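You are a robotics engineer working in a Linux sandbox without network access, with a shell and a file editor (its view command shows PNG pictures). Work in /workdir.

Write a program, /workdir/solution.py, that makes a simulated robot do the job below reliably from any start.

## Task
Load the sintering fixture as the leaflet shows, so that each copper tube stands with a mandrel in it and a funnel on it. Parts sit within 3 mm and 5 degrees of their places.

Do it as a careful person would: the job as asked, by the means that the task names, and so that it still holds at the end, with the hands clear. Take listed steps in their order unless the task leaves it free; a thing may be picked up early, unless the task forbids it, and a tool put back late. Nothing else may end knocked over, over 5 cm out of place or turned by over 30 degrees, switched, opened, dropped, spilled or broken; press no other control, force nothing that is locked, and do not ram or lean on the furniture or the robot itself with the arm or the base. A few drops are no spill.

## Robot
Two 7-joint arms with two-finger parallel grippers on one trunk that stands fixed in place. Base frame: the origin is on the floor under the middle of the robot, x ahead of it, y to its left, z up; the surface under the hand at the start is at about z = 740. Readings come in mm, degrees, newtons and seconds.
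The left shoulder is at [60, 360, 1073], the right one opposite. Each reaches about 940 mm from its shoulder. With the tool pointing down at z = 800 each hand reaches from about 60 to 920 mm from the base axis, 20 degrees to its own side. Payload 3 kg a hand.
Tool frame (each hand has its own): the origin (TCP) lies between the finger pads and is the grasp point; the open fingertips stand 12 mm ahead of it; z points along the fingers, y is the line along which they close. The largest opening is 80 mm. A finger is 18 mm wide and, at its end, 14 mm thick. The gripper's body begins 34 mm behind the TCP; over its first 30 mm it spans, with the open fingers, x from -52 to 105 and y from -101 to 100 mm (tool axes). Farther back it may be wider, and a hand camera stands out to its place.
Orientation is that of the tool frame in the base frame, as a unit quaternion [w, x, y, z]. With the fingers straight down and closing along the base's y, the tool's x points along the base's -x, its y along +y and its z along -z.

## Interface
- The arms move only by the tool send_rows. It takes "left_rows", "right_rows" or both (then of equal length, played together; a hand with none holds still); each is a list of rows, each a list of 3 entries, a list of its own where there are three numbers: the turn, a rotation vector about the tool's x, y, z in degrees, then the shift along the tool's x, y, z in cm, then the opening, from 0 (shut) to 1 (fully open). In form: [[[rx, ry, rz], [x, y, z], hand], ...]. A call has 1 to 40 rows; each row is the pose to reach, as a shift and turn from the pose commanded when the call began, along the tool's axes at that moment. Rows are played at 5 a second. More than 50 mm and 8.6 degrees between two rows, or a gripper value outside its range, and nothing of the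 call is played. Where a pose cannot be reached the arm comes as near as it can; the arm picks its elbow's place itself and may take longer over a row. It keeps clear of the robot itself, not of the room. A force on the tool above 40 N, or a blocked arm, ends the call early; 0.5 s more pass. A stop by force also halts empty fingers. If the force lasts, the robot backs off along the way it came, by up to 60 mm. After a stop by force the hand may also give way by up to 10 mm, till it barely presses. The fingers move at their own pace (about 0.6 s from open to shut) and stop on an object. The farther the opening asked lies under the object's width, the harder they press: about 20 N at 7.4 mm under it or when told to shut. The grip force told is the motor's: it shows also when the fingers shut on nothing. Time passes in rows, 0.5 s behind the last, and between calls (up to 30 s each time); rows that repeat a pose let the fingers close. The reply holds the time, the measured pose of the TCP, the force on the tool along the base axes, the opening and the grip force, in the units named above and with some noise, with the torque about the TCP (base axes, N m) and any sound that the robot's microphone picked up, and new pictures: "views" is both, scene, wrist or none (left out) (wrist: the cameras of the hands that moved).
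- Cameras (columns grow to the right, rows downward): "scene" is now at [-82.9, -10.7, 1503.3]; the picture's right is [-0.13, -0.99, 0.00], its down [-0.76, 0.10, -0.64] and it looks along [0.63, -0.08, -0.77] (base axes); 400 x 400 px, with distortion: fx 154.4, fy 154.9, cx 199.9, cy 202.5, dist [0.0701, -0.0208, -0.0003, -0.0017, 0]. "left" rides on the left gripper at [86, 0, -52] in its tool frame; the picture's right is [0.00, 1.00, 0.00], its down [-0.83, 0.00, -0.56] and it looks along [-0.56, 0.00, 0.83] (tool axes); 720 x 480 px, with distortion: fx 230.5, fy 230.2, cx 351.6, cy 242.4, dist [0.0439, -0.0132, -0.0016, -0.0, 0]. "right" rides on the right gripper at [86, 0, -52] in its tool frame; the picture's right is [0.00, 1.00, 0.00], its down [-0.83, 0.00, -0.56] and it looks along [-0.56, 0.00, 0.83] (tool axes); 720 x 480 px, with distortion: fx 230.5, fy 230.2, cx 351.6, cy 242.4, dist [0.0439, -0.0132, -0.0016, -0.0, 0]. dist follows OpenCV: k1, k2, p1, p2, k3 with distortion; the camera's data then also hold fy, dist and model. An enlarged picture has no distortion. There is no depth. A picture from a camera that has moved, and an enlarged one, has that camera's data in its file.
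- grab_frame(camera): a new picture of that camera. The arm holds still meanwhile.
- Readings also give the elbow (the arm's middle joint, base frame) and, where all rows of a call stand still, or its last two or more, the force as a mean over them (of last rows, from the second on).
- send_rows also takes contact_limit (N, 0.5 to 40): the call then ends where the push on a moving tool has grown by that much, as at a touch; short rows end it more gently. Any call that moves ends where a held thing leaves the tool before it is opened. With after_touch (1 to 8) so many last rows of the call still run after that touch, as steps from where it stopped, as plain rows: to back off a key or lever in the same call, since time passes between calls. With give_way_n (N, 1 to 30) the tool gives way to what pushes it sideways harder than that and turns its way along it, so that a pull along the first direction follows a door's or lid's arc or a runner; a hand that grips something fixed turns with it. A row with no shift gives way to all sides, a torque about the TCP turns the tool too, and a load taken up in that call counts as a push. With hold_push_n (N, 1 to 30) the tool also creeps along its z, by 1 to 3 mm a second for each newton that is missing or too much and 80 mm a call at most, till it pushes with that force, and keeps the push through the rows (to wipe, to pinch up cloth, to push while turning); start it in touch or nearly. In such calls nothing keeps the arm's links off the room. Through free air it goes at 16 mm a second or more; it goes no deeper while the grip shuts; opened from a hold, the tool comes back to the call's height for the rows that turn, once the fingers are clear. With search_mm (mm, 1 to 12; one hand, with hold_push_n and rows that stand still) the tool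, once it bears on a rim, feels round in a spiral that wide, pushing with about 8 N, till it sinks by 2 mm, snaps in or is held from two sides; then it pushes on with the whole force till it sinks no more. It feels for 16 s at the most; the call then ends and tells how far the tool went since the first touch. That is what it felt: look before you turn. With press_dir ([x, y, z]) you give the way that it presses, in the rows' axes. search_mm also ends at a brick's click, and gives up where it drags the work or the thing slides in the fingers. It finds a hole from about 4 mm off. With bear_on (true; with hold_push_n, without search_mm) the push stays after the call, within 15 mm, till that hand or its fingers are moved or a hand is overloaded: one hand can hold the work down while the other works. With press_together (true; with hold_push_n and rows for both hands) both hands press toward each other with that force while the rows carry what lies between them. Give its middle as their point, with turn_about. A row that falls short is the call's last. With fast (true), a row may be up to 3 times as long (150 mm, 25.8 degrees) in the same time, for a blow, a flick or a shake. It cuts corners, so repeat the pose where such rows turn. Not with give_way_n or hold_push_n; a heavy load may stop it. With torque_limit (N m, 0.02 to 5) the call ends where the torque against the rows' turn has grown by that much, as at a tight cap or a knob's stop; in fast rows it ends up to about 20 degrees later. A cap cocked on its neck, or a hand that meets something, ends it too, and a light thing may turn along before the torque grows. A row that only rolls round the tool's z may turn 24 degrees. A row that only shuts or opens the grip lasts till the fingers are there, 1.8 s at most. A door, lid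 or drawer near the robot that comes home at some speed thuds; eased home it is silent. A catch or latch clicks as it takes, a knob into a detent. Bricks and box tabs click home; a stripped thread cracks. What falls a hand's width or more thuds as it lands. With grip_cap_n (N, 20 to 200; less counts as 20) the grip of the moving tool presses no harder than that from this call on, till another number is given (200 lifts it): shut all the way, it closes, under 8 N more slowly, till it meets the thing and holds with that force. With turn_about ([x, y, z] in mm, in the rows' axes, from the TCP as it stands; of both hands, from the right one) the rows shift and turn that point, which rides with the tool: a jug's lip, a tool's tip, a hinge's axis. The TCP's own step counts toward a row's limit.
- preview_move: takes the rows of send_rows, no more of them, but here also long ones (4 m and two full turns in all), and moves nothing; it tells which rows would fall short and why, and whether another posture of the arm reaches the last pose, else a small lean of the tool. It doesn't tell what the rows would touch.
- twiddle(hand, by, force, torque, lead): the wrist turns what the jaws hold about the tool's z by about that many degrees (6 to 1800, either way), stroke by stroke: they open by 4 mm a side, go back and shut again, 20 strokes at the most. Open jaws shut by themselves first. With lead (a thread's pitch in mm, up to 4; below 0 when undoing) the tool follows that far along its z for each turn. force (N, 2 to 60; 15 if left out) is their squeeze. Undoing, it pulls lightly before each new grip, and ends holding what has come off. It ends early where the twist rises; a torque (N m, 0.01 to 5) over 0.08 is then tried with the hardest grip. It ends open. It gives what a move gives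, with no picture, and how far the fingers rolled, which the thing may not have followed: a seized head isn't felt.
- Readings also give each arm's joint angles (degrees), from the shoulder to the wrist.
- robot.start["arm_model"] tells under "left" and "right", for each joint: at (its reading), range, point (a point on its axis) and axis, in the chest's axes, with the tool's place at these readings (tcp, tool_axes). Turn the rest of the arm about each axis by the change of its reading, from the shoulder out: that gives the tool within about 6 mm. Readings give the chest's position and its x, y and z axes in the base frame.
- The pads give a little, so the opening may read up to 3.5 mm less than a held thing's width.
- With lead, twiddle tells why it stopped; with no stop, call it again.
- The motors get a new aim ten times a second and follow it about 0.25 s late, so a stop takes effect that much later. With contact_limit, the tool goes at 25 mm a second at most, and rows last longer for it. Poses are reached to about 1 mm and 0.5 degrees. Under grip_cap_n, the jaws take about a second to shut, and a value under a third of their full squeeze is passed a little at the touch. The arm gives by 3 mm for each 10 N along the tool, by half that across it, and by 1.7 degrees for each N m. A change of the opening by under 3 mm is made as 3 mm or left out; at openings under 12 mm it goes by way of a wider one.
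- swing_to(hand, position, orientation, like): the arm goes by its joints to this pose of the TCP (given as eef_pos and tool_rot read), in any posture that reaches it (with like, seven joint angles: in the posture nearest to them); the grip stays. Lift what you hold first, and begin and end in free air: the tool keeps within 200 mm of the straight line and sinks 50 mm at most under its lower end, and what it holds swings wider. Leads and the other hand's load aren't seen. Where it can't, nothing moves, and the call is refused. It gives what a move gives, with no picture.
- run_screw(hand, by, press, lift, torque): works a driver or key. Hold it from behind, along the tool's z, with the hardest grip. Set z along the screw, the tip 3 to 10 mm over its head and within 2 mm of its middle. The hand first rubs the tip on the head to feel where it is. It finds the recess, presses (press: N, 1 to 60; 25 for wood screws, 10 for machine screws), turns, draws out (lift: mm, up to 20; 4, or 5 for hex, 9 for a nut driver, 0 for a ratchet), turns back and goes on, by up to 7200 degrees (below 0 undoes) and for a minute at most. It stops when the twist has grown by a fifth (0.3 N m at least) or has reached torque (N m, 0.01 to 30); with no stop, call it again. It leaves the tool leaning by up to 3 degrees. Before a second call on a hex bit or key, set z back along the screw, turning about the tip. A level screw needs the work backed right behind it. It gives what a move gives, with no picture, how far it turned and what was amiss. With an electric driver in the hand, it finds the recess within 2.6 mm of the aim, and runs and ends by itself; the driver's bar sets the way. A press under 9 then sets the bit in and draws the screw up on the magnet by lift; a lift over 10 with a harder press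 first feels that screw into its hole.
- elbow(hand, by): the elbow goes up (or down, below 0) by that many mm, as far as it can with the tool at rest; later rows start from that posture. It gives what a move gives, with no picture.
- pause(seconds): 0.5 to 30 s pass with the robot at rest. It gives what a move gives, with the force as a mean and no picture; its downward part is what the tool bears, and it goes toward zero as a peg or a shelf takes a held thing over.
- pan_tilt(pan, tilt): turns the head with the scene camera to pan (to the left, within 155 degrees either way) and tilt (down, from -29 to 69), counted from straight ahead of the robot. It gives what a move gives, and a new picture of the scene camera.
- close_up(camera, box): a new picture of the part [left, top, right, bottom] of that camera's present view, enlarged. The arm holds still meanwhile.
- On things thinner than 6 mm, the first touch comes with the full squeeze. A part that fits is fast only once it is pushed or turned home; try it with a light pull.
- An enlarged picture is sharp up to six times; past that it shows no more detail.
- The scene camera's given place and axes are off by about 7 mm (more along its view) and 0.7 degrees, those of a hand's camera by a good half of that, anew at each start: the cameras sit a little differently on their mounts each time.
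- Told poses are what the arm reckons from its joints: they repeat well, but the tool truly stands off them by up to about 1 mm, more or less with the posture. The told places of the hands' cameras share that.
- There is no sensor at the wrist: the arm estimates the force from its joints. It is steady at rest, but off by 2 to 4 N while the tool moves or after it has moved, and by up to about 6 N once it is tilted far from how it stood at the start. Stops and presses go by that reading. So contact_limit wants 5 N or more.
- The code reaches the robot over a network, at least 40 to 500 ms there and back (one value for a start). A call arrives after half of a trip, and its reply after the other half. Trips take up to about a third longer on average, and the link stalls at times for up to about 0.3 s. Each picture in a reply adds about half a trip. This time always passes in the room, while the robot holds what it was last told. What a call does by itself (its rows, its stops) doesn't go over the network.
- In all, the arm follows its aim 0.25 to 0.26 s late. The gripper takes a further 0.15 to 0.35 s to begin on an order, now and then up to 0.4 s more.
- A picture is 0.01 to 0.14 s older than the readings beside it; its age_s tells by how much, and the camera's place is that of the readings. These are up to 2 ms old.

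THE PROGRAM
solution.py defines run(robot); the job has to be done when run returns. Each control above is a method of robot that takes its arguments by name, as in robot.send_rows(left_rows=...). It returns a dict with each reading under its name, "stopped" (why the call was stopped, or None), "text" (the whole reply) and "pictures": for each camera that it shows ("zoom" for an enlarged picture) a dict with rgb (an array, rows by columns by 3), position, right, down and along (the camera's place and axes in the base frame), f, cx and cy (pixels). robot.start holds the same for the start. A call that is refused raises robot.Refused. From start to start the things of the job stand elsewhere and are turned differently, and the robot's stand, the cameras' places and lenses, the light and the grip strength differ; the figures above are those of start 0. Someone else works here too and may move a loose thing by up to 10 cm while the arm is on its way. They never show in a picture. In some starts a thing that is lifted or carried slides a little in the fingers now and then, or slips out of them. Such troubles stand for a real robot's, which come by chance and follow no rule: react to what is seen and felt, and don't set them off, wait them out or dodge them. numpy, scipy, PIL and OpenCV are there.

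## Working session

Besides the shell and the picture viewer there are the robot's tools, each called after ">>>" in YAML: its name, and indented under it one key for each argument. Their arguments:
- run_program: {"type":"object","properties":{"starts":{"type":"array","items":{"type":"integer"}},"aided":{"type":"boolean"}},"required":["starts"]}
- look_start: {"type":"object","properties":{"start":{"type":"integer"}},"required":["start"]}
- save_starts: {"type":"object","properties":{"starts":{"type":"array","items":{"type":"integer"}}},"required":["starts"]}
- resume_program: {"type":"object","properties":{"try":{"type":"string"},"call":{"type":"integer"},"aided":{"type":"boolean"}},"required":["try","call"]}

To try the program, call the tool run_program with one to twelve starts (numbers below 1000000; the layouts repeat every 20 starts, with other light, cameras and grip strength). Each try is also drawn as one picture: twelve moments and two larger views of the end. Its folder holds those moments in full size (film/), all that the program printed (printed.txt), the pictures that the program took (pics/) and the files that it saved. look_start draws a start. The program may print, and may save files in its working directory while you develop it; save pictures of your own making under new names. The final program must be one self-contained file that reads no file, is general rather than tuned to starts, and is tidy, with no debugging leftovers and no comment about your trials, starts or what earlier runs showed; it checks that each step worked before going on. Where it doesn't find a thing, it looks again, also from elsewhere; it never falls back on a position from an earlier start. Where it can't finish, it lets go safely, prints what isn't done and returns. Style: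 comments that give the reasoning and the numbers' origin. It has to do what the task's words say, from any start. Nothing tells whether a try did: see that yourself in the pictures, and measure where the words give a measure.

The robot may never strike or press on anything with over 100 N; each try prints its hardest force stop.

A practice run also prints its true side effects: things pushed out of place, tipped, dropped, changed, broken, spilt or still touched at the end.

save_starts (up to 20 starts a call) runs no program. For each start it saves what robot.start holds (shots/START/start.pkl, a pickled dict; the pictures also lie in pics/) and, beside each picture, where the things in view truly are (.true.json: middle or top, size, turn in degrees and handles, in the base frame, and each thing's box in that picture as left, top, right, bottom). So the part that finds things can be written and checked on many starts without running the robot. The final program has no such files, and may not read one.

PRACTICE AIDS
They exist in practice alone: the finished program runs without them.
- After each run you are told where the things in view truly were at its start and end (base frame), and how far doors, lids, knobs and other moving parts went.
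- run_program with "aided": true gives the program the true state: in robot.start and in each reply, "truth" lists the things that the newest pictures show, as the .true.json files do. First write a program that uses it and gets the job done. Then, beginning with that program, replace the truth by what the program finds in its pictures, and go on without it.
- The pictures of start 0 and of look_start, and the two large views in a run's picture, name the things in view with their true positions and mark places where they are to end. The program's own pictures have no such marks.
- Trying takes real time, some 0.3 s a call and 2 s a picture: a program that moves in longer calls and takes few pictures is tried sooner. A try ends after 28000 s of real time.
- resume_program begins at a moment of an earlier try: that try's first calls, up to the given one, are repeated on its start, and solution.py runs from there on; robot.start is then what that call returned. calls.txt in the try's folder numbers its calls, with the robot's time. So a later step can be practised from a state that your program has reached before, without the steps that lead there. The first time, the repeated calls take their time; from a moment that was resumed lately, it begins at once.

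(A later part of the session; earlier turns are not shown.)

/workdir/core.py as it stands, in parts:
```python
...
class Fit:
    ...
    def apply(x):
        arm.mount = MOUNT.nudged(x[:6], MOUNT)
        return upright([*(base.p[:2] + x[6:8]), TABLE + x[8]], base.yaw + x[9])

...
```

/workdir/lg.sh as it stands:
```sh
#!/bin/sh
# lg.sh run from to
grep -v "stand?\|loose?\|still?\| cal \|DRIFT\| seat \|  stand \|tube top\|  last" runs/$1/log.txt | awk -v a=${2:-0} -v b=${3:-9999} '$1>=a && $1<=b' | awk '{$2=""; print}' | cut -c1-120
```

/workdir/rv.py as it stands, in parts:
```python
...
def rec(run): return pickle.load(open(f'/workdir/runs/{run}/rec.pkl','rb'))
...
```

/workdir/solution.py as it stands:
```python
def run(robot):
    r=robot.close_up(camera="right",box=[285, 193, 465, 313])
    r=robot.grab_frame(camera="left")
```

>>> resume_program:
  try: "020_start34"
  call: 134

```text
start 34: the program ran to its end; ended at 268 s after 2 calls; force stops 0; side effects: sin bar is still touched; picture: runs/021_start34/film.png
truly, at the start (base frame, mm): ceramic post middle [484.0, 186.0, 792.0], turned -124.0 degrees; ceramic post middle [459.0, 149.0, 792.0], turned -124.0 degrees; guide bar middle [469.0, -48.0, 746.0], turned 130.0 degrees; swaged tube middle [600.0, 225.0, 801.0], turned -81.0 degrees; swaged tube middle [607.0, 182.0, 801.0], turned -81.0 degrees; swaged tube middle [613.0, 138.0, 801.0], turned -81.0 degrees; steel mandrel middle [693.0, -148.0, 813.0], turned -102.0 degrees; steel mandrel middle [684.0, -191.0, 813.0], turned -102.0 degrees; steel mandrel middle [675.0, -234.0, 813.0], turned -102.0 degrees; powder funnel middle [584.0, -336.0, 765.0], turned -97.0 degrees; powder funnel middle [491.0, -376.0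, 765.0], turned 13.0 degrees; powder funnel middle [498.0, -445.0, 765.0], turned -64.0 degrees; tube stand middle [607.0, 182.0, 755.0], turned -81.0 degrees; mandrel stand middle [684.0, -191.0, 755.0], turned -102.0 degrees; post stand middle [471.0, 168.0, 755.0], turned -124.0 degrees; sintering leaflet middle [857.0, -99.0, 873.0], turned -94.0 degrees
truly, at the end (base frame, mm): ceramic post middle [610.0, 45.0, 791.0], turned 146.0 degrees; ceramic post middle [610.0, -145.0, 791.0], turned -169.0 degrees; guide bar middle [611.0, -50.0, 819.0], turned 90.0 degrees; swaged tube middle [600.0, 225.0, 801.0], turned -81.0 degrees; swaged tube middle [607.0, 182.0, 801.0], turned -81.0 degrees; swaged tube middle [613.0, 138.0, 801.0], turned -81.0 degrees; steel mandrel middle [693.0, -148.0, 813.0], turned -102.0 degrees; steel mandrel middle [684.0, -191.0, 813.0], turned -102.0 degrees; steel mandrel middle [675.0, -234.0, 813.0], turned -102.0 degrees; powder funnel middle [584.0, -336.0, 765.0], turned -97.0 degrees; powder funnel middle [491.0, -376.0, 765.0], turned 13.0 degrees; powder funnel middle [498.0, -445.0, 765.0], turned -64.0 degrees; mandrel stand middle [684.0, -191.0, 755.0], turned -102.0 degrees; sintering leaflet middle [857.0, -99.0, 873.0], turned -94.0 degrees; tube stand middle [607.0, 182.0, 755.0], turned -81.0 degrees; post stand middle [471.0, 168.0, 755.0], turned -124.0 degrees
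```

>>> resume_program:
  try: "020_start34"
  call: 135

```text
start 34: the program ran to its end; ended at 269 s after 2 calls; force stops 0; side effects: none; picture: runs/022_start34/film.png
truly, at the start (base frame, mm): ceramic post middle [484.0, 186.0, 792.0], turned -124.0 degrees; ceramic post middle [459.0, 149.0, 792.0], turned -124.0 degrees; guide bar middle [469.0, -48.0, 746.0], turned 130.0 degrees; swaged tube middle [600.0, 225.0, 801.0], turned -81.0 degrees; swaged tube middle [607.0, 182.0, 801.0], turned -81.0 degrees; swaged tube middle [613.0, 138.0, 801.0], turned -81.0 degrees; steel mandrel middle [693.0, -148.0, 813.0], turned -102.0 degrees; steel mandrel middle [684.0, -191.0, 813.0], turned -102.0 degrees; steel mandrel middle [675.0, -234.0, 813.0], turned -102.0 degrees; powder funnel middle [584.0, -336.0, 765.0], turned -97.0 degrees; powder funnel middle [491.0, -376.0, 765.0], turned 13.0 degrees; powder funnel middle [498.0, -445.0, 765.0], turned -64.0 degrees; tube stand middle [607.0, 182.0, 755.0], turned -81.0 degrees; mandrel stand middle [684.0, -191.0, 755.0], turned -102.0 degrees; post stand middle [471.0, 168.0, 755.0], turned -124.0 degrees; sintering leaflet middle [857.0, -99.0, 873.0], turned -94.0 degrees
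truly, at the end (base frame, mm): ceramic post middle [610.0, 45.0, 791.0], turned 146.0 degrees; ceramic post middle [598.0, -108.0, 777.0], turned -172.0 degrees; guide bar middle [613.0, -53.0, 786.0], turned 108.0 degrees; swaged tube middle [600.0, 225.0, 801.0], turned -81.0 degrees; swaged tube middle [607.0, 182.0, 801.0], turned -81.0 degrees; swaged tube middle [613.0, 138.0, 801.0], turned -81.0 degrees; steel mandrel middle [693.0, -148.0, 813.0], turned -102.0 degrees; steel mandrel middle [684.0, -191.0, 813.0], turned -102.0 degrees; steel mandrel middle [675.0, -234.0, 813.0], turned -102.0 degrees; powder funnel middle [584.0, -336.0, 765.0], turned -97.0 degrees; powder funnel middle [491.0, -376.0, 765.0], turned 13.0 degrees; powder funnel middle [498.0, -445.0, 765.0], turned -64.0 degrees; mandrel stand middle [684.0, -191.0, 755.0], turned -102.0 degrees; sintering leaflet middle [857.0, -99.0, 873.0], turned -94.0 degrees; tube stand middle [607.0, 182.0, 755.0], turned -81.0 degrees; post stand middle [471.0, 168.0, 755.0], turned -124.0 degrees
```

```bash
cd /workdir && ls runs/021_start34/pics runs/022_start34/pics runs/016_start12 runs/017_start12; cat runs/016_start12/solution.py | tail -20; cat runs/017_start12/calls.txt | tail -5; python - <<'EOF'
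import cv2,glob,numpy as np
F=sorted(glob.glob('/workdir/runs/021_start34/pics/*.png'))[-2:]+sorted(glob.glob('/workdir/runs/022_start34/pics/*.png'))[-2:]
print(F); I=[cv2.resize(cv2.imread(f),(840,560)) for f in F]
cv2.imwrite('/workdir/v.png',np.vstack([np.hstack(I[:2]),np.hstack(I[2:])]))
EOF
```

```text
runs/016_start12:
calls.txt
film
film.png
pics
printed.txt
solution.py
strip.png

runs/017_start12:
calls.txt
film
film.png
pics
printed.txt
solution.py
strip.png

runs/021_start34/pics:
162_zoom.json
162_zoom.png
163_left.json
163_left.png

runs/022_start34/pics:
163_zoom.json
163_zoom.png
164_left.json
164_left.png

import numpy as np, cv2
def run(robot):
    ims=[]
    def shot():
        p=robot.close_up(camera="right",box=[303, 243, 483, 363])["pictures"]["zoom"]; ims.append(p["rgb"][40:300,150:470,::-1])
    shot()
    r=robot.send_rows(left_rows=[[[5.851780259284277e-05, 0.001166822300270406, -0.0024800945870130046], [0.01789502666973272, -0.0006091997849187807, 0.24570665189106297], 0.0], [[0.00011703560518569373, 0.0023336446005409635, -0.004960189174025924], [0.03579005333946623, -0.0012183995698375623, 0.4914133037821373], 0.0], [[0.0001755534077785397, 0.0035004669008112757, -0.007440283761038872], [0.05368508000919895, -0.0018275993547563429, 0.7371199556732002], 0.0], [[0.00023407121037138636, 0.004667289201081558, -0.009920378348051795], [0.07158010667893237, -0.0024367991396864928, 0.9828266075642746], 0.0], [[0.0002925890129642311, 0.0058341115013517235, -0.012400472935064816], [0.08947513334866511, -0.0030459989246052733, 1.2285332594553375], 0.0], [[0.0003511068155570755, 0.0070009338016219875, -0.01488056752207781], [0.10737016001839783, -0.0036551987095240547, 1.4742399113464004], 0.0], [[0.0004096246181499243, 0.00816775610189164, -0.01736066210909069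], [0.12526518668813133, -0.004264398494442835, 1.719946563237475], 0.0], [[0.00046814242074277, 0.009334578402162449, -0.019840756696103683], [0.14316021335786405, -0.004873598279361616, 1.965653215128538], 0.0], [[0.0005266602233356126, 0.010501400702432592, -0.022320851283116692], [0.16105524002759677, -0.005482798064280397, 2.211359867019601], 0.0], [[0.0005851780259284621, 0.011668223002703183, -0.024800945870129605], [0.17895026669733022, -0.0060919978492105465, 2.457066518910675], 0.0], [[0.0006436958285213066, 0.012835045302973063, -0.027281040457142577], [0.19684529336706294, -0.006701197634129327, 2.702773170801738], 0.0], [[0.0007022136311141549, 0.014001867603243692, -0.02976113504415555], [0.2147403200367964, -0.00731039741904811, 2.9484798226928124], 0.0], [[0.0007607314337070009, 0.015168689903514, -0.032241229631168516], [0.23263534670652913, -0.007919597203966889, 3.1941864745838755], 0.0], [[0.0007607314337070009, 0.015168689903514, -0.032241229631168516], [0.23263534670652913, -0.007919597203966889, 3.1941864745838755], 0.0]],contact_limit=7.0)
    print(r["left_eef_pos"],r["left_wrist_force"],r["stopped"]); shot()
    robot.send_rows(left_rows=[[[0,0,0],[0,0,0],50/80]]*2); shot()
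    cv2.imwrite("strip.png",np.hstack(ims))
160 273.4 s send_rows
161 275.8 s send_rows
162 277.0 s pause
163 277.2 s close_up
164 279.9 s send_rows
['/workdir/runs/021_start34/pics/162_zoom.png', '/workdir/runs/021_start34/pics/163_left.png', '/workdir/runs/022_start34/pics/163_zoom.png', '/workdir/runs/022_start34/pics/164_left.png']
```

View /workdir/v.png

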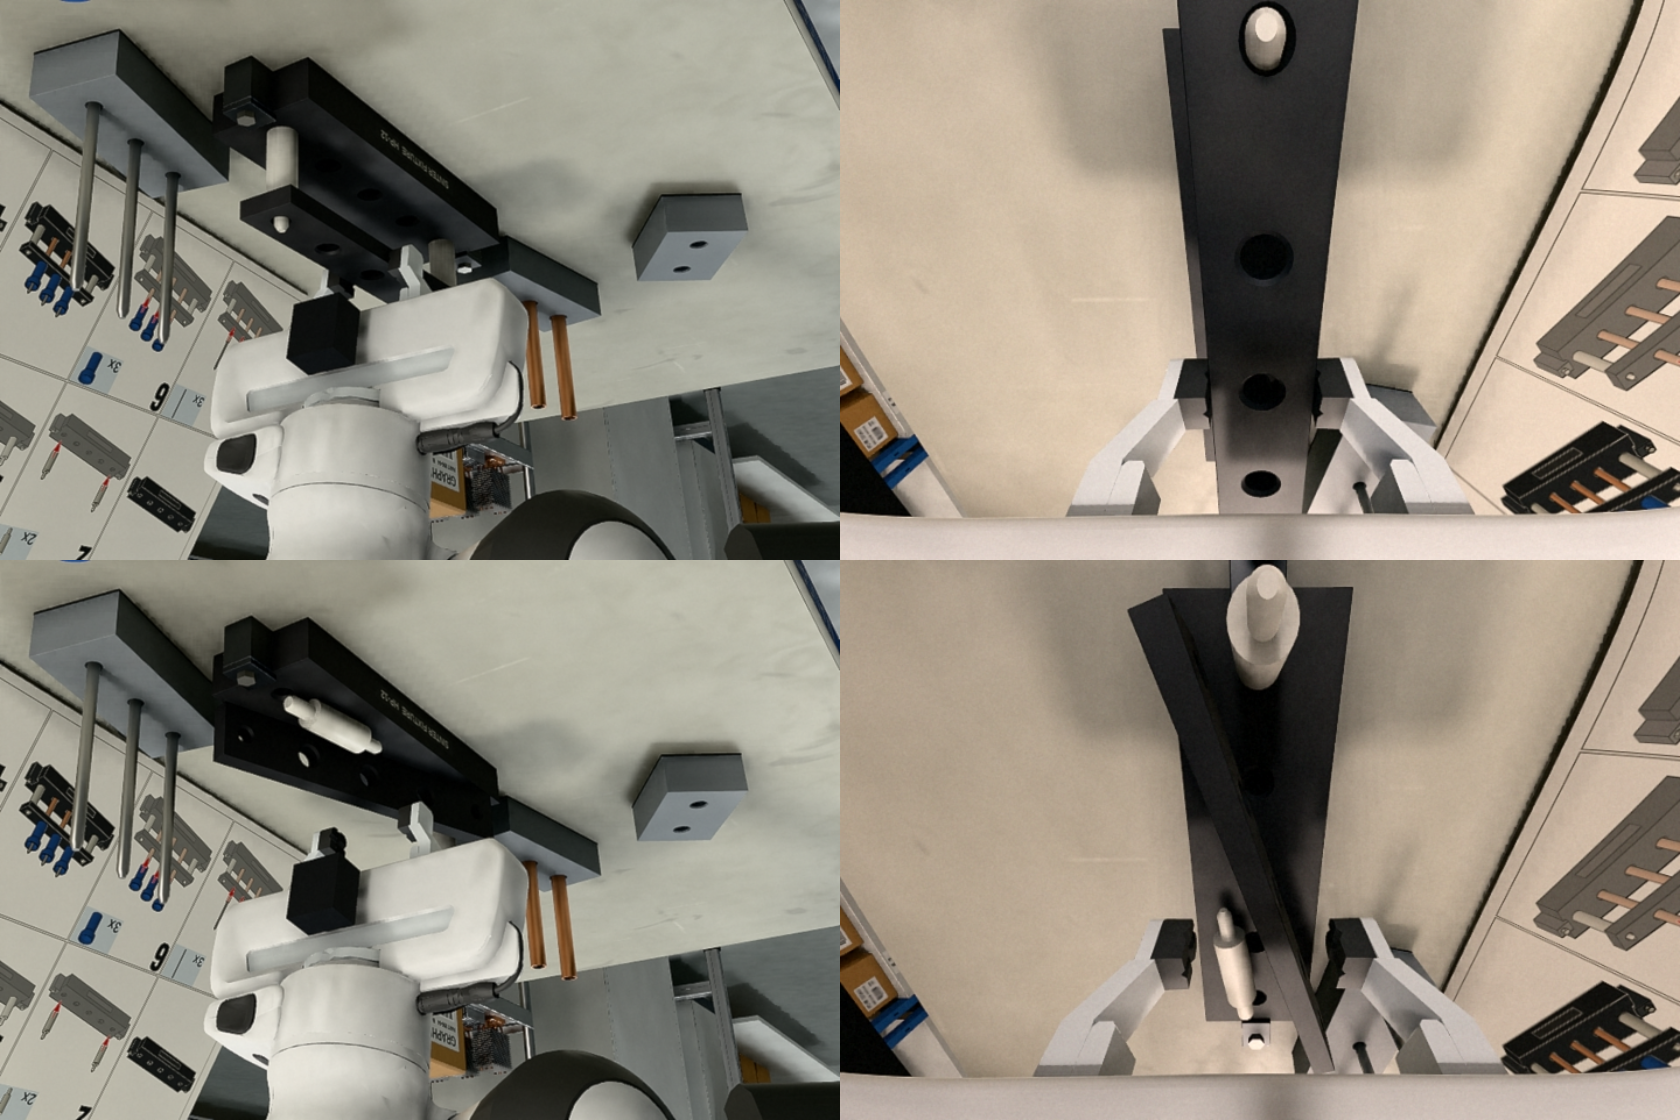

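```bash
cd /workdir && cat runs/016_start12/printed.txt runs/017_start12/printed.txt | cut -c1-200; cut -c1-200 runs/017_start12/solution.py; python - <<'EOF'
import cv2,numpy as np
a,b=[cv2.imread(f'/workdir/runs/{r}_start12/strip.png') for r in('016','017')]; print(a.shape,b.shape)
w=max(a.shape[1],b.shape[1]); I=[cv2.copyMakeBorder(i,0,0,0,w-i.shape[1],0) for i in(a,b)]
cv2.imwrite('/workdir/v.png',np.vstack(I))
EOF
```

```text
[710.7, -0.6, 831.2] [0.5, -0.5, 1.1] stopped in row 12 (left hand): the force on the tool changed by as much as was asked; the commanded pose now lies on the row's line, as far along as the tool got
(0, 0) [711.2, -0.9, 831.3] [0.2, 0.3, -0.5] [0.1, 0.2, -0.1] [-0.02, 0.02, 0.03]
(0, 1) [710.8, 0.2, 839.9] [-0.2, 0.8, -0.2] [0.1, 0.9, -1.5] [0.04, -0.07, 0.02]
(0, 2) [711.4, 0.9, 840.2] [-0.9, 1.5, -0.6] [-0.4, 1.0, -0.8] [-0.07, -0.1, 0.04]
(-1, 0) [710.5, -0.9, 831.0] [-0.4, -1.7, 0.5] [-0.6, -1.1, 0.1] [0.02, -0.11, 0.05]
(-2, 0) [709.6, -1.3, 830.9] [0.5, -0.6, 0.9] [0.2, -0.5, 1.5] [0.13, -0.05, 0.07]
(1, 0) [711.7, -1.6, 830.9] [-1.1, -0.7, -0.3] [-0.7, -0.8, -0.4] [0.03, -0.01, 0.01]
(0, 3) [711.3, 2.1, 848.3] [0.1, 0.9, 2.5] [0.6, 0.5, 0.7] [-0.03, 0.09, 0.01]
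(-3, 0) [708.7, -1.8, 831.0] [0.9, -0.4, 1.5] [1.1, -1.5, 2.4] [0.0, -0.04, -0.05]
(0, -1) [710.4, -2.8, 830.5] [-0.6, 0.3, 0.7] [-0.5, -0.2, 0.7] [-0.17, -0.12, 0.0]
(2, 0) [712.6, -1.4, 831.1] [-0.9, -0.8, -0.1] [-0.6, -0.3, -0.1] [0.03, -0.12, -0.02]
(0, -2) [711.1, -3.5, 830.4] [-0.6, -0.1, -0.6] [-0.8, -0.2, -0.6] [0.24, -0.06, 0.08]
(3, 0) [713.8, -1.8, 840.4] [0.3, -0.8, 0.3] [0.2, -0.7, -0.1] [0.21, 0.04, -0.07]
import numpy as np, cv2
from scipy.spatial.transform import Rotation
def run(robot):
    ims=[]; r=robot.start
    w,*q=r["left_tool_rot"]; R=Rotation.from_quat([*q,w]).as_matrix()
    def rows(shifts): return [[[0,0,0],(np.array(s)@R/10).tolist(),0.0] for s in shifts]
    def shot(t):
        p=robot.close_up(camera="right",box=[333,258,453,338])["pictures"]["zoom"]; im=p["rgb"][0:330,120:450,::-1].copy(); cv2.putText(im,t,(3,15),0,.5,(0,0,255)); ims.append(im)
    for d in [(0,0),(0,1),(0,2),(-1,0),(-2,0),(1,0),(0,3),(-3,0),(0,-1),(2,0),(0,-2),(3,0)]:
        r=robot.send_rows(left_rows=rows([(*d,0)]*2)); z0=r["left_eef_pos"][2]
        r=robot.send_rows(left_rows=rows([(0,0,-2.5*k) for k in range(1,14)]),contact_limit=7.0)
        p=r["left_eef_pos"]; r2=robot.pause(seconds=0.5); shot(str(d))
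        print(d,p,r["left_wrist_force"],r2["left_wrist_force"],r2["left_ft_torque"])
        up=854.7-p[2]
        robot.send_rows(left_rows=rows([(0,0,up*k/5) for k in range(1,6)]+[(-d[0],-d[1],up)]*2))
    cv2.imwrite("strip.png",np.vstack([np.hstack(ims[i:i+4]) for i in (0,4,8)]))
(260, 960, 3) (990, 1320, 3)
```

View /workdir/v.png

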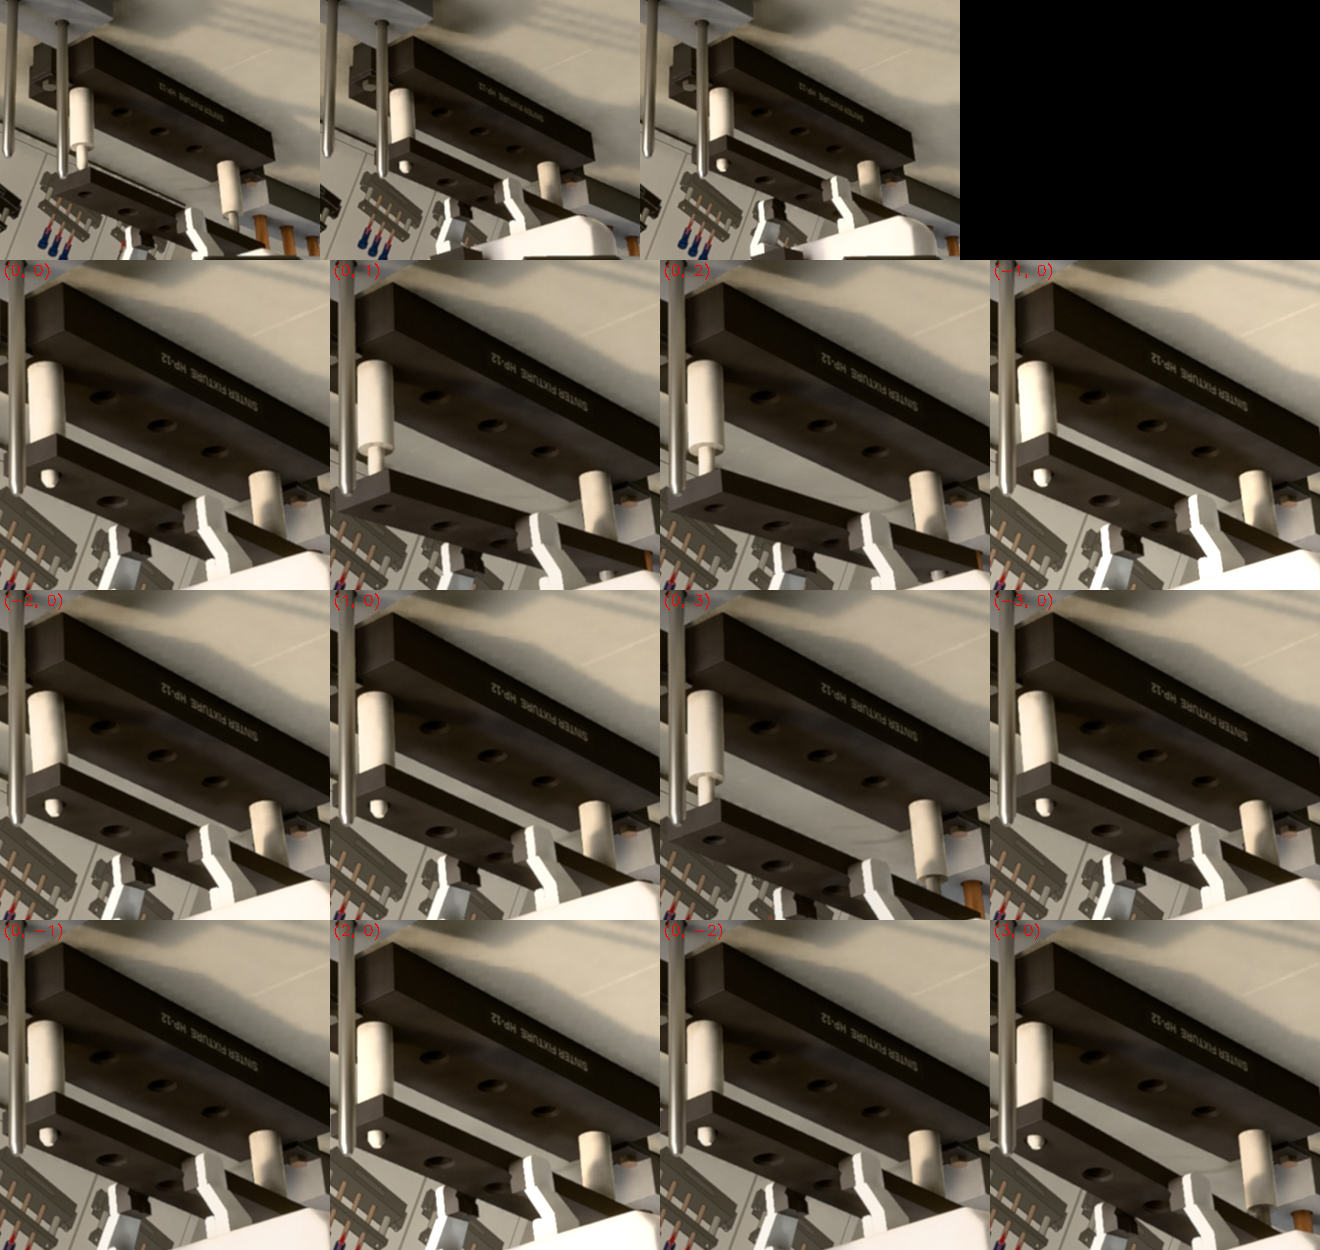

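```bash
cd /workdir && sh lg.sh 015_start12 95 145 | head -20; python rv.py 015_start12 c 112 128 | cut -c1-110
```

```text
97  inject 4.35 4.12 [1.3 0.0 17.4] [-0.0 -175.7 -0.0]
97  grip 35.80 [0.0 0.0 13.1] [-0.9 1.1 3.6]
98  put 0.00 0.35 -90.03 0.18
103  hand SLID [-0.9 1.2 -0.3] 0.32 [-1.8 -0.2 -4.3] 0.59 [64.4 66.5 40.9]
105  down 1.63 [0.1 -1.0 1.6] [-0.3 -0.6 1.5]
108  check [-2.4 0.4 2.2] 0.25 0.23 0.23
110  check [-4.1 3.6 6.3] 1.17 0.51 0.51
112  check [-4.4 3.9 7.4] 2.97 0.71 0.71
112  pick guide bar right 0.68 [705.9 5.0 833.9] 87.27 0.00 50
117  sight [-0.4 -0.5 -0.4] 2.97 0.66 0.66
120  steady [-0.1 0.7 -0.2] 2.97 0.73
122  inject 0.96 -0.00 [0.4 -0.0 14.6] [-0.0 -177.1 -0.0]
122  grip 35.80 [0.4 -0.0 13.7] [0.5 0.1 0.6]
123  put 0.00 0.37 89.97 2.86
128  hand [-0.1 0.0 -1.1] 0.63 [-0.0 0.0 -1.2] 0.63 [66.8 68.9 50.0]
130  down 6.35 [0.4 0.4 6.4] [-0.9 0.2 0.8]
131  down 6.25 [0.5 0.2 6.3] [-0.2 1.0 0.4]
134  check [0.1 1.1 5.9] 2.74 0.66 0.66
136  check [0.2 0.2 6.6] 2.47 0.52 0.52
138  check [0.3 0.6 6.8] 3.16 0.72 0.72
113 left 18 [ 28.4  52.1 -16. ] None [339.9, 500.3, 1085.8] [1.1, 0.1, 0.0] 49.8 [2.4, -57.8, -35.8, 159.8, -1
114 right 20 [-52.4   9.8  36.1] None [706.5, 5.9, 927.6] [-1.0, -0.3, 0.4] 49.8 [40.1, 44.8, -15.1, 74.3, 11.
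116 right 3 [ 0.  -0.   4.7] None [706.3, 5.2, 881.4] [-1.6, 0.4, 0.1] 49.8 [39.5, 48.0, -14.0, 75.6, 12.2, 58
118 right 2 [0.  0.  2.5] None [705.7, 5.2, 856.0] [-0.4, 0.3, 0.5] 49.8 [39.2, 50.0, -13.5, 75.9, 12.4, 55.5,
119 right 8 [ 0.  -0.   2.4] 7.0 [706.3, 5.1, 831.8] [1.2, -0.3, 0.5] 49.8 [38.8, 52.4, -12.9, 75.4, 12.6, 53.
121 right 2 [ 0.  -0.  -0.1] None [706.2, 5.2, 832.1] [1.2, -0.4, 0.7] 49.8 [38.8, 52.4, -12.9, 75.4, 12.6, 53
122 right 2 [0. 0. 0.] None [706.4, 5.3, 832.9] [0.5, 0.1, 0.6] 35.8 [38.8, 52.3, -12.8, 75.5, 12.6, 53.7, -63
123 right 5 [ 0.  -0.  -4.5] None [706.0, 5.0, 877.8] [-0.1, 0.3, -1.7] 35.8 [38.9, 48.0, -13.1, 76.0, 11.4, 5
124 right 5 [ 0.7  6.  -2. ] None [645.9, 0.5, 898.1] [0.4, -0.3, -1.3] 35.8 [42.3, 35.5, -13.1, 94.9, 13.2, 4
126 right 5 [ 0.1 -0.   2.5] None [646.2, 0.7, 872.8] [0.4, 0.4, -0.7] 35.8 [41.8, 37.8, -12.4, 95.1, 13.6, 47
```

```bash
cd /workdir && python - <<'EOF'
import rv
C=rv.rec('020_start34')[1]
print(C[134][1]); print(C[134][2]['text'][-600:])
EOF
cat > solution.py <<'EOF'
import numpy as np, cv2
def run(robot):
    ims=[]
    def shot():
        p=robot.close_up(camera="right",box=[315,208,435,288])["pictures"]["zoom"]; ims.append(p["rgb"][:,100:620,::-1])
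    shot()
    for _ in range(2):
        r=robot.pause(seconds=1); print(r["left_eef_pos"],r["left_wrist_force"],r["left_ft_torque"])
    r=robot.send_rows(left_rows=[[[0,0,0],[0,0,0],50/80]]*2); shot(); print(r["left_eef_pos"],r["left_wrist_force"],r["left_ft_torque"],r["text"][-200:])
    cv2.imwrite("strip.png",np.hstack(ims))
EOF
```

```text
{'left_rows': [[[0.0, 0.0, 0.0], [0.0, 0.0, 0.0], 0.625], [[0.0, 0.0, 0.0], [0.0, 0.0, 0.0], 0.625]]}
27.3, 59.6, -36.0]
left_elbow: [311.1, 220.9, 1227.8]
right_eef_pos: [340.6, -499.9, 1090.0]
right_tool_rot: [0.229, -0.446, 0.857, 0.121]
right_wrist_force: [-1.2, -0.9, 1.1]
right_mean force: [-1.14, -0.77, 1.15]
right_ft_torque: [-0.04, -0.07, -0.06]
right_finger_gap: 79.5
right_finger_force: 0.0
right_joint angles: [20.6, -74.8, -54.3, 157.0, -26.7, 71.4, -57.3]
right_elbow: [-190.0, -526.2, 1201.9]
left joints allow a turn about the tool's z of: [180.0, -190.0]
chest position: [-0.1, -0.0, 1073.0]
chest axes: [[1.0, 0.0, 0.0], [0.0, 1.0, 0.0], [0.0, 0.0, 1.0]]
head pan, tilt: [-9.9, 56.9]
```

>>> resume_program:
  try: "020_start34"
  call: 134

```text
start 34: the program ran to its end; ended at 272 s after 5 calls; force stops 1, the hardest at 40 N; side effects: none; picture: runs/023_start34/film.png
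truly, at the start (base frame, mm): ceramic post middle [484.0, 186.0, 792.0], turned -124.0 degrees; ceramic post middle [459.0, 149.0, 792.0], turned -124.0 degrees; guide bar middle [469.0, -48.0, 746.0], turned 130.0 degrees; swaged tube middle [600.0, 225.0, 801.0], turned -81.0 degrees; swaged tube middle [607.0, 182.0, 801.0], turned -81.0 degrees; swaged tube middle [613.0, 138.0, 801.0], turned -81.0 degrees; steel mandrel middle [693.0, -148.0, 813.0], turned -102.0 degrees; steel mandrel middle [684.0, -191.0, 813.0], turned -102.0 degrees; steel mandrel middle [675.0, -234.0, 813.0], turned -102.0 degrees; powder funnel middle [584.0, -336.0, 765.0], turned -97.0 degrees; powder funnel middle [491.0, -376.0, 765.0], turned 13.0 degrees; powder funnel middle [498.0, -445.0, 765.0], turned -64.0 degrees; tube stand middle [607.0, 182.0, 755.0], turned -81.0 degrees; mandrel stand middle [684.0, -191.0, 755.0], turned -102.0 degrees; post stand middle [471.0, 168.0, 755.0], turned -124.0 degrees; sintering leaflet middle [857.0, -99.0, 873.0], turned -94.0 degrees
truly, at the end (base frame, mm): ceramic post middle [610.0, 45.0, 791.0], turned -169.0 degrees; ceramic post middle [610.0, -145.0, 791.0], turned 100.0 degrees; guide bar middle [610.0, -50.0, 819.0], turned 90.0 degrees; swaged tube middle [600.0, 225.0, 801.0], turned -81.0 degrees; swaged tube middle [607.0, 182.0, 801.0], turned -81.0 degrees; swaged tube middle [613.0, 138.0, 801.0], turned -81.0 degrees; steel mandrel middle [693.0, -148.0, 813.0], turned -102.0 degrees; steel mandrel middle [684.0, -191.0, 813.0], turned -102.0 degrees; steel mandrel middle [675.0, -234.0, 813.0], turned -102.0 degrees; powder funnel middle [584.0, -336.0, 765.0], turned -97.0 degrees; powder funnel middle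 [491.0, -376.0, 765.0], turned 13.0 degrees; powder funnel middle [498.0, -445.0, 765.0], turned -64.0 degrees; mandrel stand middle [684.0, -191.0, 755.0], turned -102.0 degrees; sintering leaflet middle [857.0, -99.0, 873.0], turned -94.0 degrees; tube stand middle [607.0, 182.0, 755.0], turned -81.0 degrees; post stand middle [471.0, 168.0, 755.0], turned -124.0 degrees
[611.0, -50.5, 826.9] [1.3, 0.8, 0.0] [-0.1, 0.3, 0.15]
[611.0, -50.6, 826.9] [0.1, 1.2, 1.4] [-0.2, 0.22, 0.02]
[611.2, -50.7, 827.1] [-0.5, 2.5, -0.5] [-0.09, 0.08, 0.08] .9]
stops so far: 1, the hardest at 40 N
stopped in row 1 (left hand): the force on the tool passed its limit at 40 N (the readings are from after the stop); the commanded pose is now the measured one
```

```bash
cd /workdir && cat > solution.py <<'EOF'
import numpy as np, cv2
def run(robot):
    ims=[]
    def shot():
        p=robot.close_up(camera="right",box=[315,208,435,288])["pictures"]["zoom"]; a=p["rgb"][80:440,100:620,::-1]
        p=robot.close_up(camera="left",box=[280,290,430,390])["pictures"]["zoom"]; ims.append(np.vstack([a,cv2.resize(p["rgb"][:,:,::-1],(520,347))]))
    shot()
    for o in (30,34,38,50):
        r=robot.send_rows(left_rows=[[[0,0,0],[0,0,0],o/80]]*2); shot(); print(o,r["left_eef_pos"],r["left_wrist_force"],r["left_ft_torque"],r["left_finger_gap"],r["left_finger_force"],r["stopped"])
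    cv2.imwrite("strip.png",np.hstack([ims[k] for k in (0,2,3,4)]))
EOF
```

```text
(no output)
```

>>> resume_program:
  try: "020_start34"
  call: 134

```text
start 34: the program ran to its end; ended at 275 s after 14 calls; force stops 0; side effects: sin post1 broken; picture: runs/024_start34/film.png
truly, at the start (base frame, mm): ceramic post middle [484.0, 186.0, 792.0], turned -124.0 degrees; ceramic post middle [459.0, 149.0, 792.0], turned -124.0 degrees; guide bar middle [469.0, -48.0, 746.0], turned 130.0 degrees; swaged tube middle [600.0, 225.0, 801.0], turned -81.0 degrees; swaged tube middle [607.0, 182.0, 801.0], turned -81.0 degrees; swaged tube middle [613.0, 138.0, 801.0], turned -81.0 degrees; steel mandrel middle [693.0, -148.0, 813.0], turned -102.0 degrees; steel mandrel middle [684.0, -191.0, 813.0], turned -102.0 degrees; steel mandrel middle [675.0, -234.0, 813.0], turned -102.0 degrees; powder funnel middle [584.0, -336.0, 765.0], turned -97.0 degrees; powder funnel middle [491.0, -376.0, 765.0], turned 13.0 degrees; powder funnel middle [498.0, -445.0, 765.0], turned -64.0 degrees; tube stand middle [607.0, 182.0, 755.0], turned -81.0 degrees; mandrel stand middle [684.0, -191.0, 755.0], turned -102.0 degrees; post stand middle [471.0, 168.0, 755.0], turned -124.0 degrees; sintering leaflet middle [857.0, -99.0, 873.0], turned -94.0 degrees
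truly, at the end (base frame, mm): ceramic post middle [610.0, 43.0, 791.0], turned 169.0 degrees; ceramic post middle [12452.0, 7498.0, -59978.0], turned -168.0 degrees; guide bar middle [610.0, -52.0, 803.0], turned 90.0 degrees; swaged tube middle [600.0, 225.0, 801.0], turned -81.0 degrees; swaged tube middle [607.0, 182.0, 801.0], turned -81.0 degrees; swaged tube middle [613.0, 138.0, 801.0], turned -81.0 degrees; steel mandrel middle [695.0, -147.0, 814.0], turned -102.0 degrees; steel mandrel middle [684.0, -191.0, 813.0], turned -102.0 degrees; steel mandrel middle [675.0, -234.0, 813.0], turned -102.0 degrees; powder funnel middle [584.0, -336.0, 765.0], turned -97.0 degrees; powder funnel middle [491.0, -376.0, 765.0], turned 13.0 degrees; powder funnel middle [498.0, -445.0, 765.0], turned -64.0 degrees; mandrel stand middle [684.0, -191.0, 755.0], turned -102.0 degrees; sintering leaflet middle [857.0, -99.0, 873.0], turned -94.0 degrees; tube stand middle [607.0, 182.0, 755.0], turned -81.0 degrees; post stand middle [471.0, 168.0, 755.0], turned -124.0 degrees
30 [611.0, -50.6, 826.9] [0.9, 0.5, 0.1] [0.06, 0.24, 0.16] 35.7 36.9 None
34 [611.0, -50.6, 826.9] [1.1, 0.9, -0.7] [-0.06, 0.33, 0.14] 36.0 18.7 None
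38 [611.0, -50.5, 826.7] [2.0, 2.5, -0.2] [-0.18, 0.26, 0.12] 38.1 0.1 None
50 [611.2, -50.3, 826.7] [2.1, 2.6, -0.4] [-0.19, 0.27, 0.12] 50.1 0.0 None
```

View /workdir/runs/024_start34/strip.png

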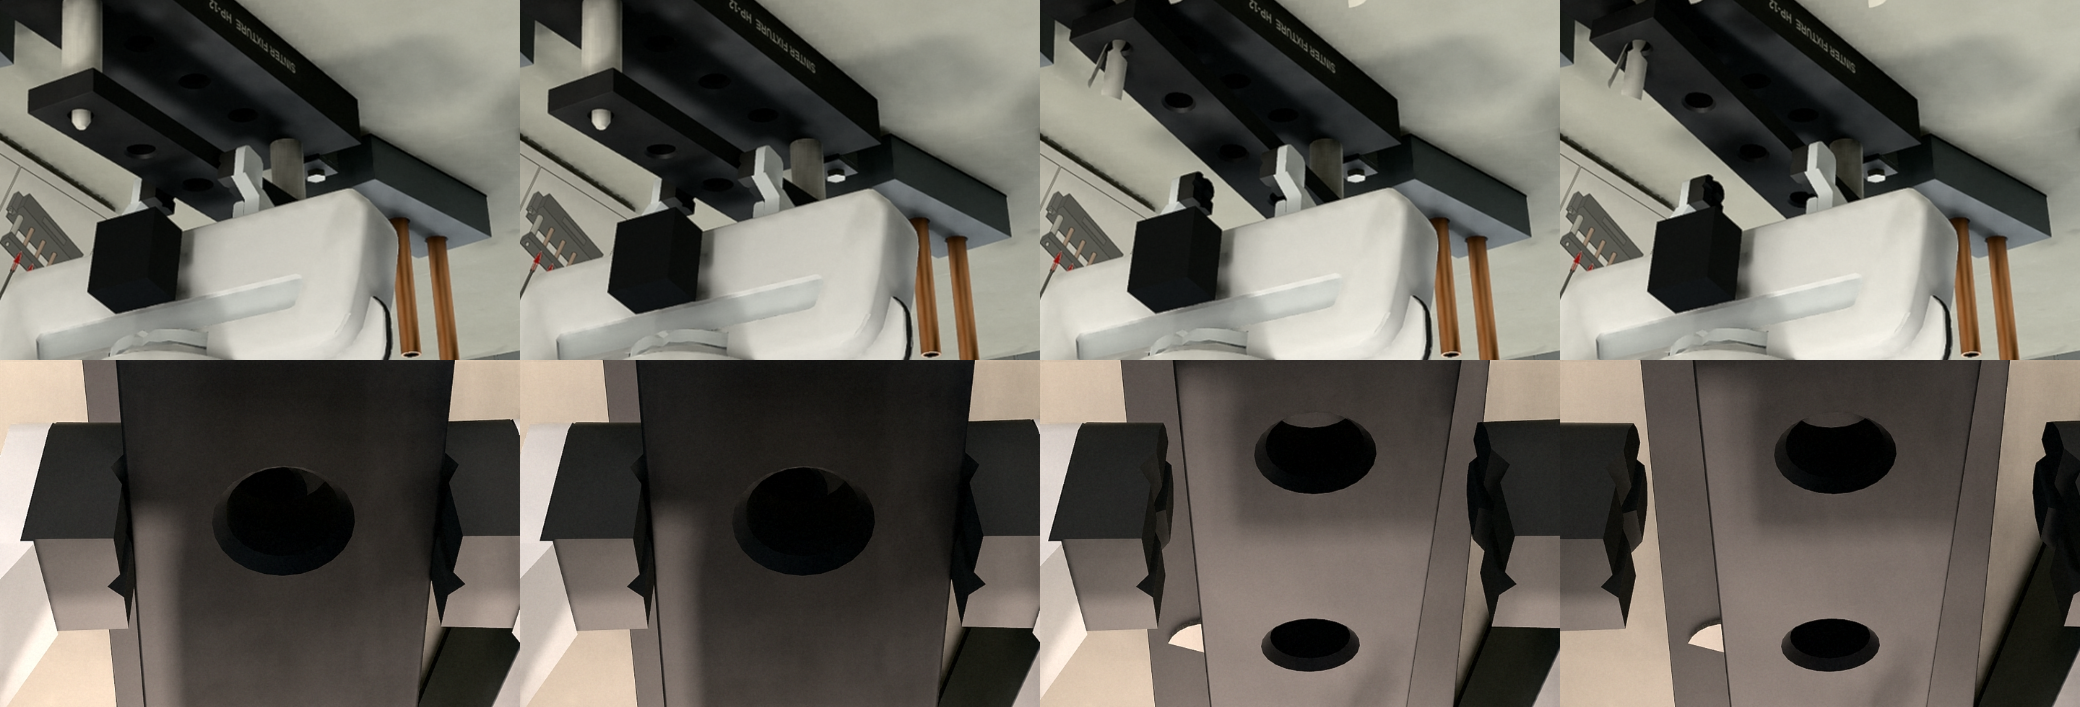

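```bash
cd /workdir && cat > exp0.py <<'EOF'
import numpy as np, cv2
from scipy.spatial.transform import Rotation
def run(robot):
    r=robot.start; w,*q=r["left_tool_rot"]; R=Rotation.from_quat([*q,w]).as_matrix(); ims=[]
    def go(shifts,o,**k):
        r=robot.send_rows(left_rows=[[[0,0,0],(np.array(s)@R/10).tolist(),o/80] for s in shifts],**k)
        print(r["left_eef_pos"],r["left_wrist_force"],r["left_finger_gap"],(r["stopped"] or "")[:70]); return r
    def shot():
        r=robot.close_up(camera="right",box=[315,208,435,288]); ims.append(r["pictures"]["zoom"]["rgb"][80:440,100:620,::-1])
        T=r["truth"]; T=T["things"] if isinstance(T,dict) else T
        print([(t["centre"],t["yaw"],t["tilt"]) for t in T if t["name"] in("ceramic post","guide bar")])
    shot()
    go([(0,0,2)]*2,0); shot()
    go([(0,0,0)]*2,50); shot()
    cv2.imwrite("strip.png",np.hstack(ims))
EOF
cp exp0.py solution.py
```

```text
(no output)
```

>>> resume_program:
  try: "020_start34"
  call: 134
  aided: true

```text
start 34: the program ran to its end; ended at 271 s after 5 calls; force stops 0; side effects: none; picture: runs/025_start34/film.png
truly, at the start (base frame, mm): ceramic post middle [484.0, 186.0, 792.0], turned -124.0 degrees; ceramic post middle [459.0, 149.0, 792.0], turned -124.0 degrees; guide bar middle [469.0, -48.0, 746.0], turned 130.0 degrees; swaged tube middle [600.0, 225.0, 801.0], turned -81.0 degrees; swaged tube middle [607.0, 182.0, 801.0], turned -81.0 degrees; swaged tube middle [613.0, 138.0, 801.0], turned -81.0 degrees; steel mandrel middle [693.0, -148.0, 813.0], turned -102.0 degrees; steel mandrel middle [684.0, -191.0, 813.0], turned -102.0 degrees; steel mandrel middle [675.0, -234.0, 813.0], turned -102.0 degrees; powder funnel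 middle [584.0, -336.0, 765.0], turned -97.0 degrees; powder funnel middle [491.0, -376.0, 765.0], turned 13.0 degrees; powder funnel middle [498.0, -445.0, 765.0], turned -64.0 degrees; tube stand middle [607.0, 182.0, 755.0], turned -81.0 degrees; mandrel stand middle [684.0, -191.0, 755.0], turned -102.0 degrees; post stand middle [471.0, 168.0, 755.0], turned -124.0 degrees; sintering leaflet middle [857.0, -99.0, 873.0], turned -94.0 degrees
truly, at the end (base frame, mm): ceramic post middle [610.0, 45.0, 791.0], turned 146.0 degrees; ceramic post middle [610.0, -145.0, 791.0], turned -169.0 degrees; guide bar middle [611.0, -50.0, 819.0], turned 90.0 degrees; swaged tube middle [600.0, 225.0, 801.0], turned -81.0 degrees; swaged tube middle [607.0, 182.0, 801.0], turned -81.0 degrees; swaged tube middle [613.0, 138.0, 801.0], turned -81.0 degrees; steel mandrel middle [693.0, -148.0, 813.0], turned -102.0 degrees; steel mandrel middle [684.0, -191.0, 813.0], turned -102.0 degrees; steel mandrel middle [675.0, -234.0, 813.0], turned -102.0 degrees; powder funnel middle [584.0, -336.0, 765.0], turned -97.0 degrees; powder funnel middle [491.0, -376.0, 765.0], turned 13.0 degrees; powder funnel middle [498.0, -445.0, 765.0], turned -64.0 degrees; mandrel stand middle [684.0, -191.0, 755.0], turned -102.0 degrees; sintering leaflet middle [857.0, -99.0, 873.0], turned -94.0 degrees; tube stand middle [607.0, 182.0, 755.0], turned -81.0 degrees; post stand middle [471.0, 168.0, 755.0], turned -124.0 degrees
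[([610.0, 45.0, 791.0], 146.0, 0), ([610.0, -145.0, 791.0], -169.0, 0), ([611.0, -50.0, 819.0], 90.0, 0)]
[610.8, -50.0, 828.3] [0.9, 0.5, -2.0] 35.7 
[([610.0, 45.0, 791.0], 146.0, 0), ([610.0, -145.0, 791.0], -169.0, 0), ([611.0, -50.0, 821.0], 90.0, 0)]
[610.9, -50.3, 829.0] [0.8, 1.9, -1.0] 49.8 
[([610.0, 45.0, 791.0], 146.0, 0), ([610.0, -145.0, 791.0], -169.0, 0), ([610.0, -50.0, 819.0], 90.0, 0)]
```

```bash
cd /workdir && cat > exp1.py <<'EOF'
import numpy as np, cv2
from scipy.spatial.transform import Rotation as Ro
PLAN=[1]*25+[0]*25; SEED=1
def run(robot):
    S={"r":robot.start}; rng=np.random.default_rng(SEED); out=[]
    def pose():
        w,*q=S["r"]["left_tool_rot"]; return np.array(S["r"]["left_eef_pos"]),Ro.from_quat([*q,w])
    p0,R0=pose(); p0=p0+[-0.6,0.2,0]
    def go(ps,R,o,**k):
        p,Rn=pose()
        S["r"]=robot.send_rows(left_rows=[[(Rn.inv()*R).as_rotvec(degrees=True).tolist(),(Rn.inv().apply(np.array(s)-p)/10).tolist(),o/80] for s in ps],**k); return S["r"]
    def stay(o): S["r"]=robot.send_rows(left_rows=[[[0,0,0],[0,0,0],o/80]]*2); return S["r"]
    def truth():
        T=robot.grab_frame(camera="right")["truth"]; T=T["things"] if isinstance(T,dict) else T
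        return [t for t in T if t["name"]=="ceramic post"],[t for t in T if t["name"]=="guide bar"]
    Z=np.array([0,0,1.0]); last=np.array([t["yaw"] for t in truth()[0]])
    for k,s in enumerate(PLAN):
        go([p0+Z*h for h in(3,8,16,25,25)],R0,0)
        d=np.r_[rng.normal(0,0.7,2),0]; R=Ro.from_rotvec(rng.normal(0,0.3,3),degrees=True)*R0
        go([p0+d+Z*25]*2,R,0); p,R=pose()
        if s==2: r=go([p-Z*h for h in np.linspace(2.3,22.5,10)],R,0,contact_limit=7.0)
        else: r=go([p-Z*h for h in np.arange(2.46,32.1,2.46)],R,0,contact_limit=7.0)
        short=r["left_eef_pos"][2]-p0[2]
        if short>6: out.append(f"{s}:miss"); continue
        if s==1: S["r"]=robot.send_rows(left_rows=[[[0,0,0],(R.inv().apply(2*Z)/10).tolist(),0]]*2)
        r=stay(50); stop=r["stopped"]
        P,B=truth()
        if len(P)<2 or not B or any(abs(t["centre"][2]-791)>1 for t in P) or abs(B[0]["centre"][2]-819)>1:
            out.append(f"{s}:WRECK {np.round(d,1)} {short:.1f} {[t['centre'] for t in P+B]}"); break
        y=np.array([t["yaw"] for t in P]); spin=abs((y-last+180)%360-180).max(); last=y
        out.append(f"{s}:{spin:.0f}"+("!" if stop else ""))
        go([p0]*2,R0,50); stay(0)
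    print(" ".join(out))
EOF
cp exp1.py solution.py
```

```text
(no output)
```

>>> resume_program:
  try: "020_start34"
  call: 134
  aided: true

```text
start 34: the program ran to its end; ended at 289 s after 15 calls; force stops 1, the hardest at 40 N; side effects: sin post1 broken; bit~0/7 is still touched; picture: runs/026_start34/film.png
truly, at the start (base frame, mm): ceramic post middle [484.0, 186.0, 792.0], turned -124.0 degrees; ceramic post middle [459.0, 149.0, 792.0], turned -124.0 degrees; guide bar middle [469.0, -48.0, 746.0], turned 130.0 degrees; swaged tube middle [600.0, 225.0, 801.0], turned -81.0 degrees; swaged tube middle [607.0, 182.0, 801.0], turned -81.0 degrees; swaged tube middle [613.0, 138.0, 801.0], turned -81.0 degrees; steel mandrel middle [693.0, -148.0, 813.0], turned -102.0 degrees; steel mandrel middle [684.0, -191.0, 813.0], turned -102.0 degrees; steel mandrel middle [675.0, -234.0, 813.0], turned -102.0 degrees; powder funnel middle [584.0, -336.0, 765.0], turned -97.0 degrees; powder funnel middle [491.0, -376.0, 765.0], turned 13.0 degrees; powder funnel middle [498.0, -445.0, 765.0], turned -64.0 degrees; tube stand middle [607.0, 182.0, 755.0], turned -81.0 degrees; mandrel stand middle [684.0, -191.0, 755.0], turned -102.0 degrees; post stand middle [471.0, 168.0, 755.0], turned -124.0 degrees; sintering leaflet middle [857.0, -99.0, 873.0], turned -94.0 degrees
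truly, at the end (base frame, mm): ceramic post middle [610.0, 43.0, 791.0], turned 147.0 degrees; ceramic post middle [12452.0, 7498.0, -59978.0], turned -169.0 degrees; guide bar middle [610.0, -52.0, 807.0], turned 90.0 degrees; swaged tube middle [600.0, 225.0, 801.0], turned -81.0 degrees; swaged tube middle [607.0, 182.0, 801.0], turned -81.0 degrees; swaged tube middle [613.0, 138.0, 801.0], turned -81.0 degrees; steel mandrel middle [693.0, -148.0, 813.0], turned -102.0 degrees; steel mandrel middle [684.0, -191.0, 813.0], turned -102.0 degrees; steel mandrel middle [675.0, -234.0, 813.0], turned -102.0 degrees; powder funnel middle [584.0, -336.0, 765.0], turned -97.0 degrees; powder funnel middle [491.0, -376.0, 765.0], turned 13.0 degrees; powder funnel middle [498.0, -445.0, 765.0], turned -64.0 degrees; mandrel stand middle [684.0, -191.0, 755.0], turned -102.0 degrees; sintering leaflet middle [857.0, -99.0, 873.0], turned -94.0 degrees; tube stand middle [607.0, 182.0, 755.0], turned -81.0 degrees; post stand middle [471.0, 168.0, 755.0], turned -124.0 degrees
1:0 1:WRECK [ 0.3 -0.4  0. ] -0.3 [[610.0, 43.0, 791.0], [12452.0, 7498.0, -59978.0], [610.0, -52.0, 807.0]]
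```

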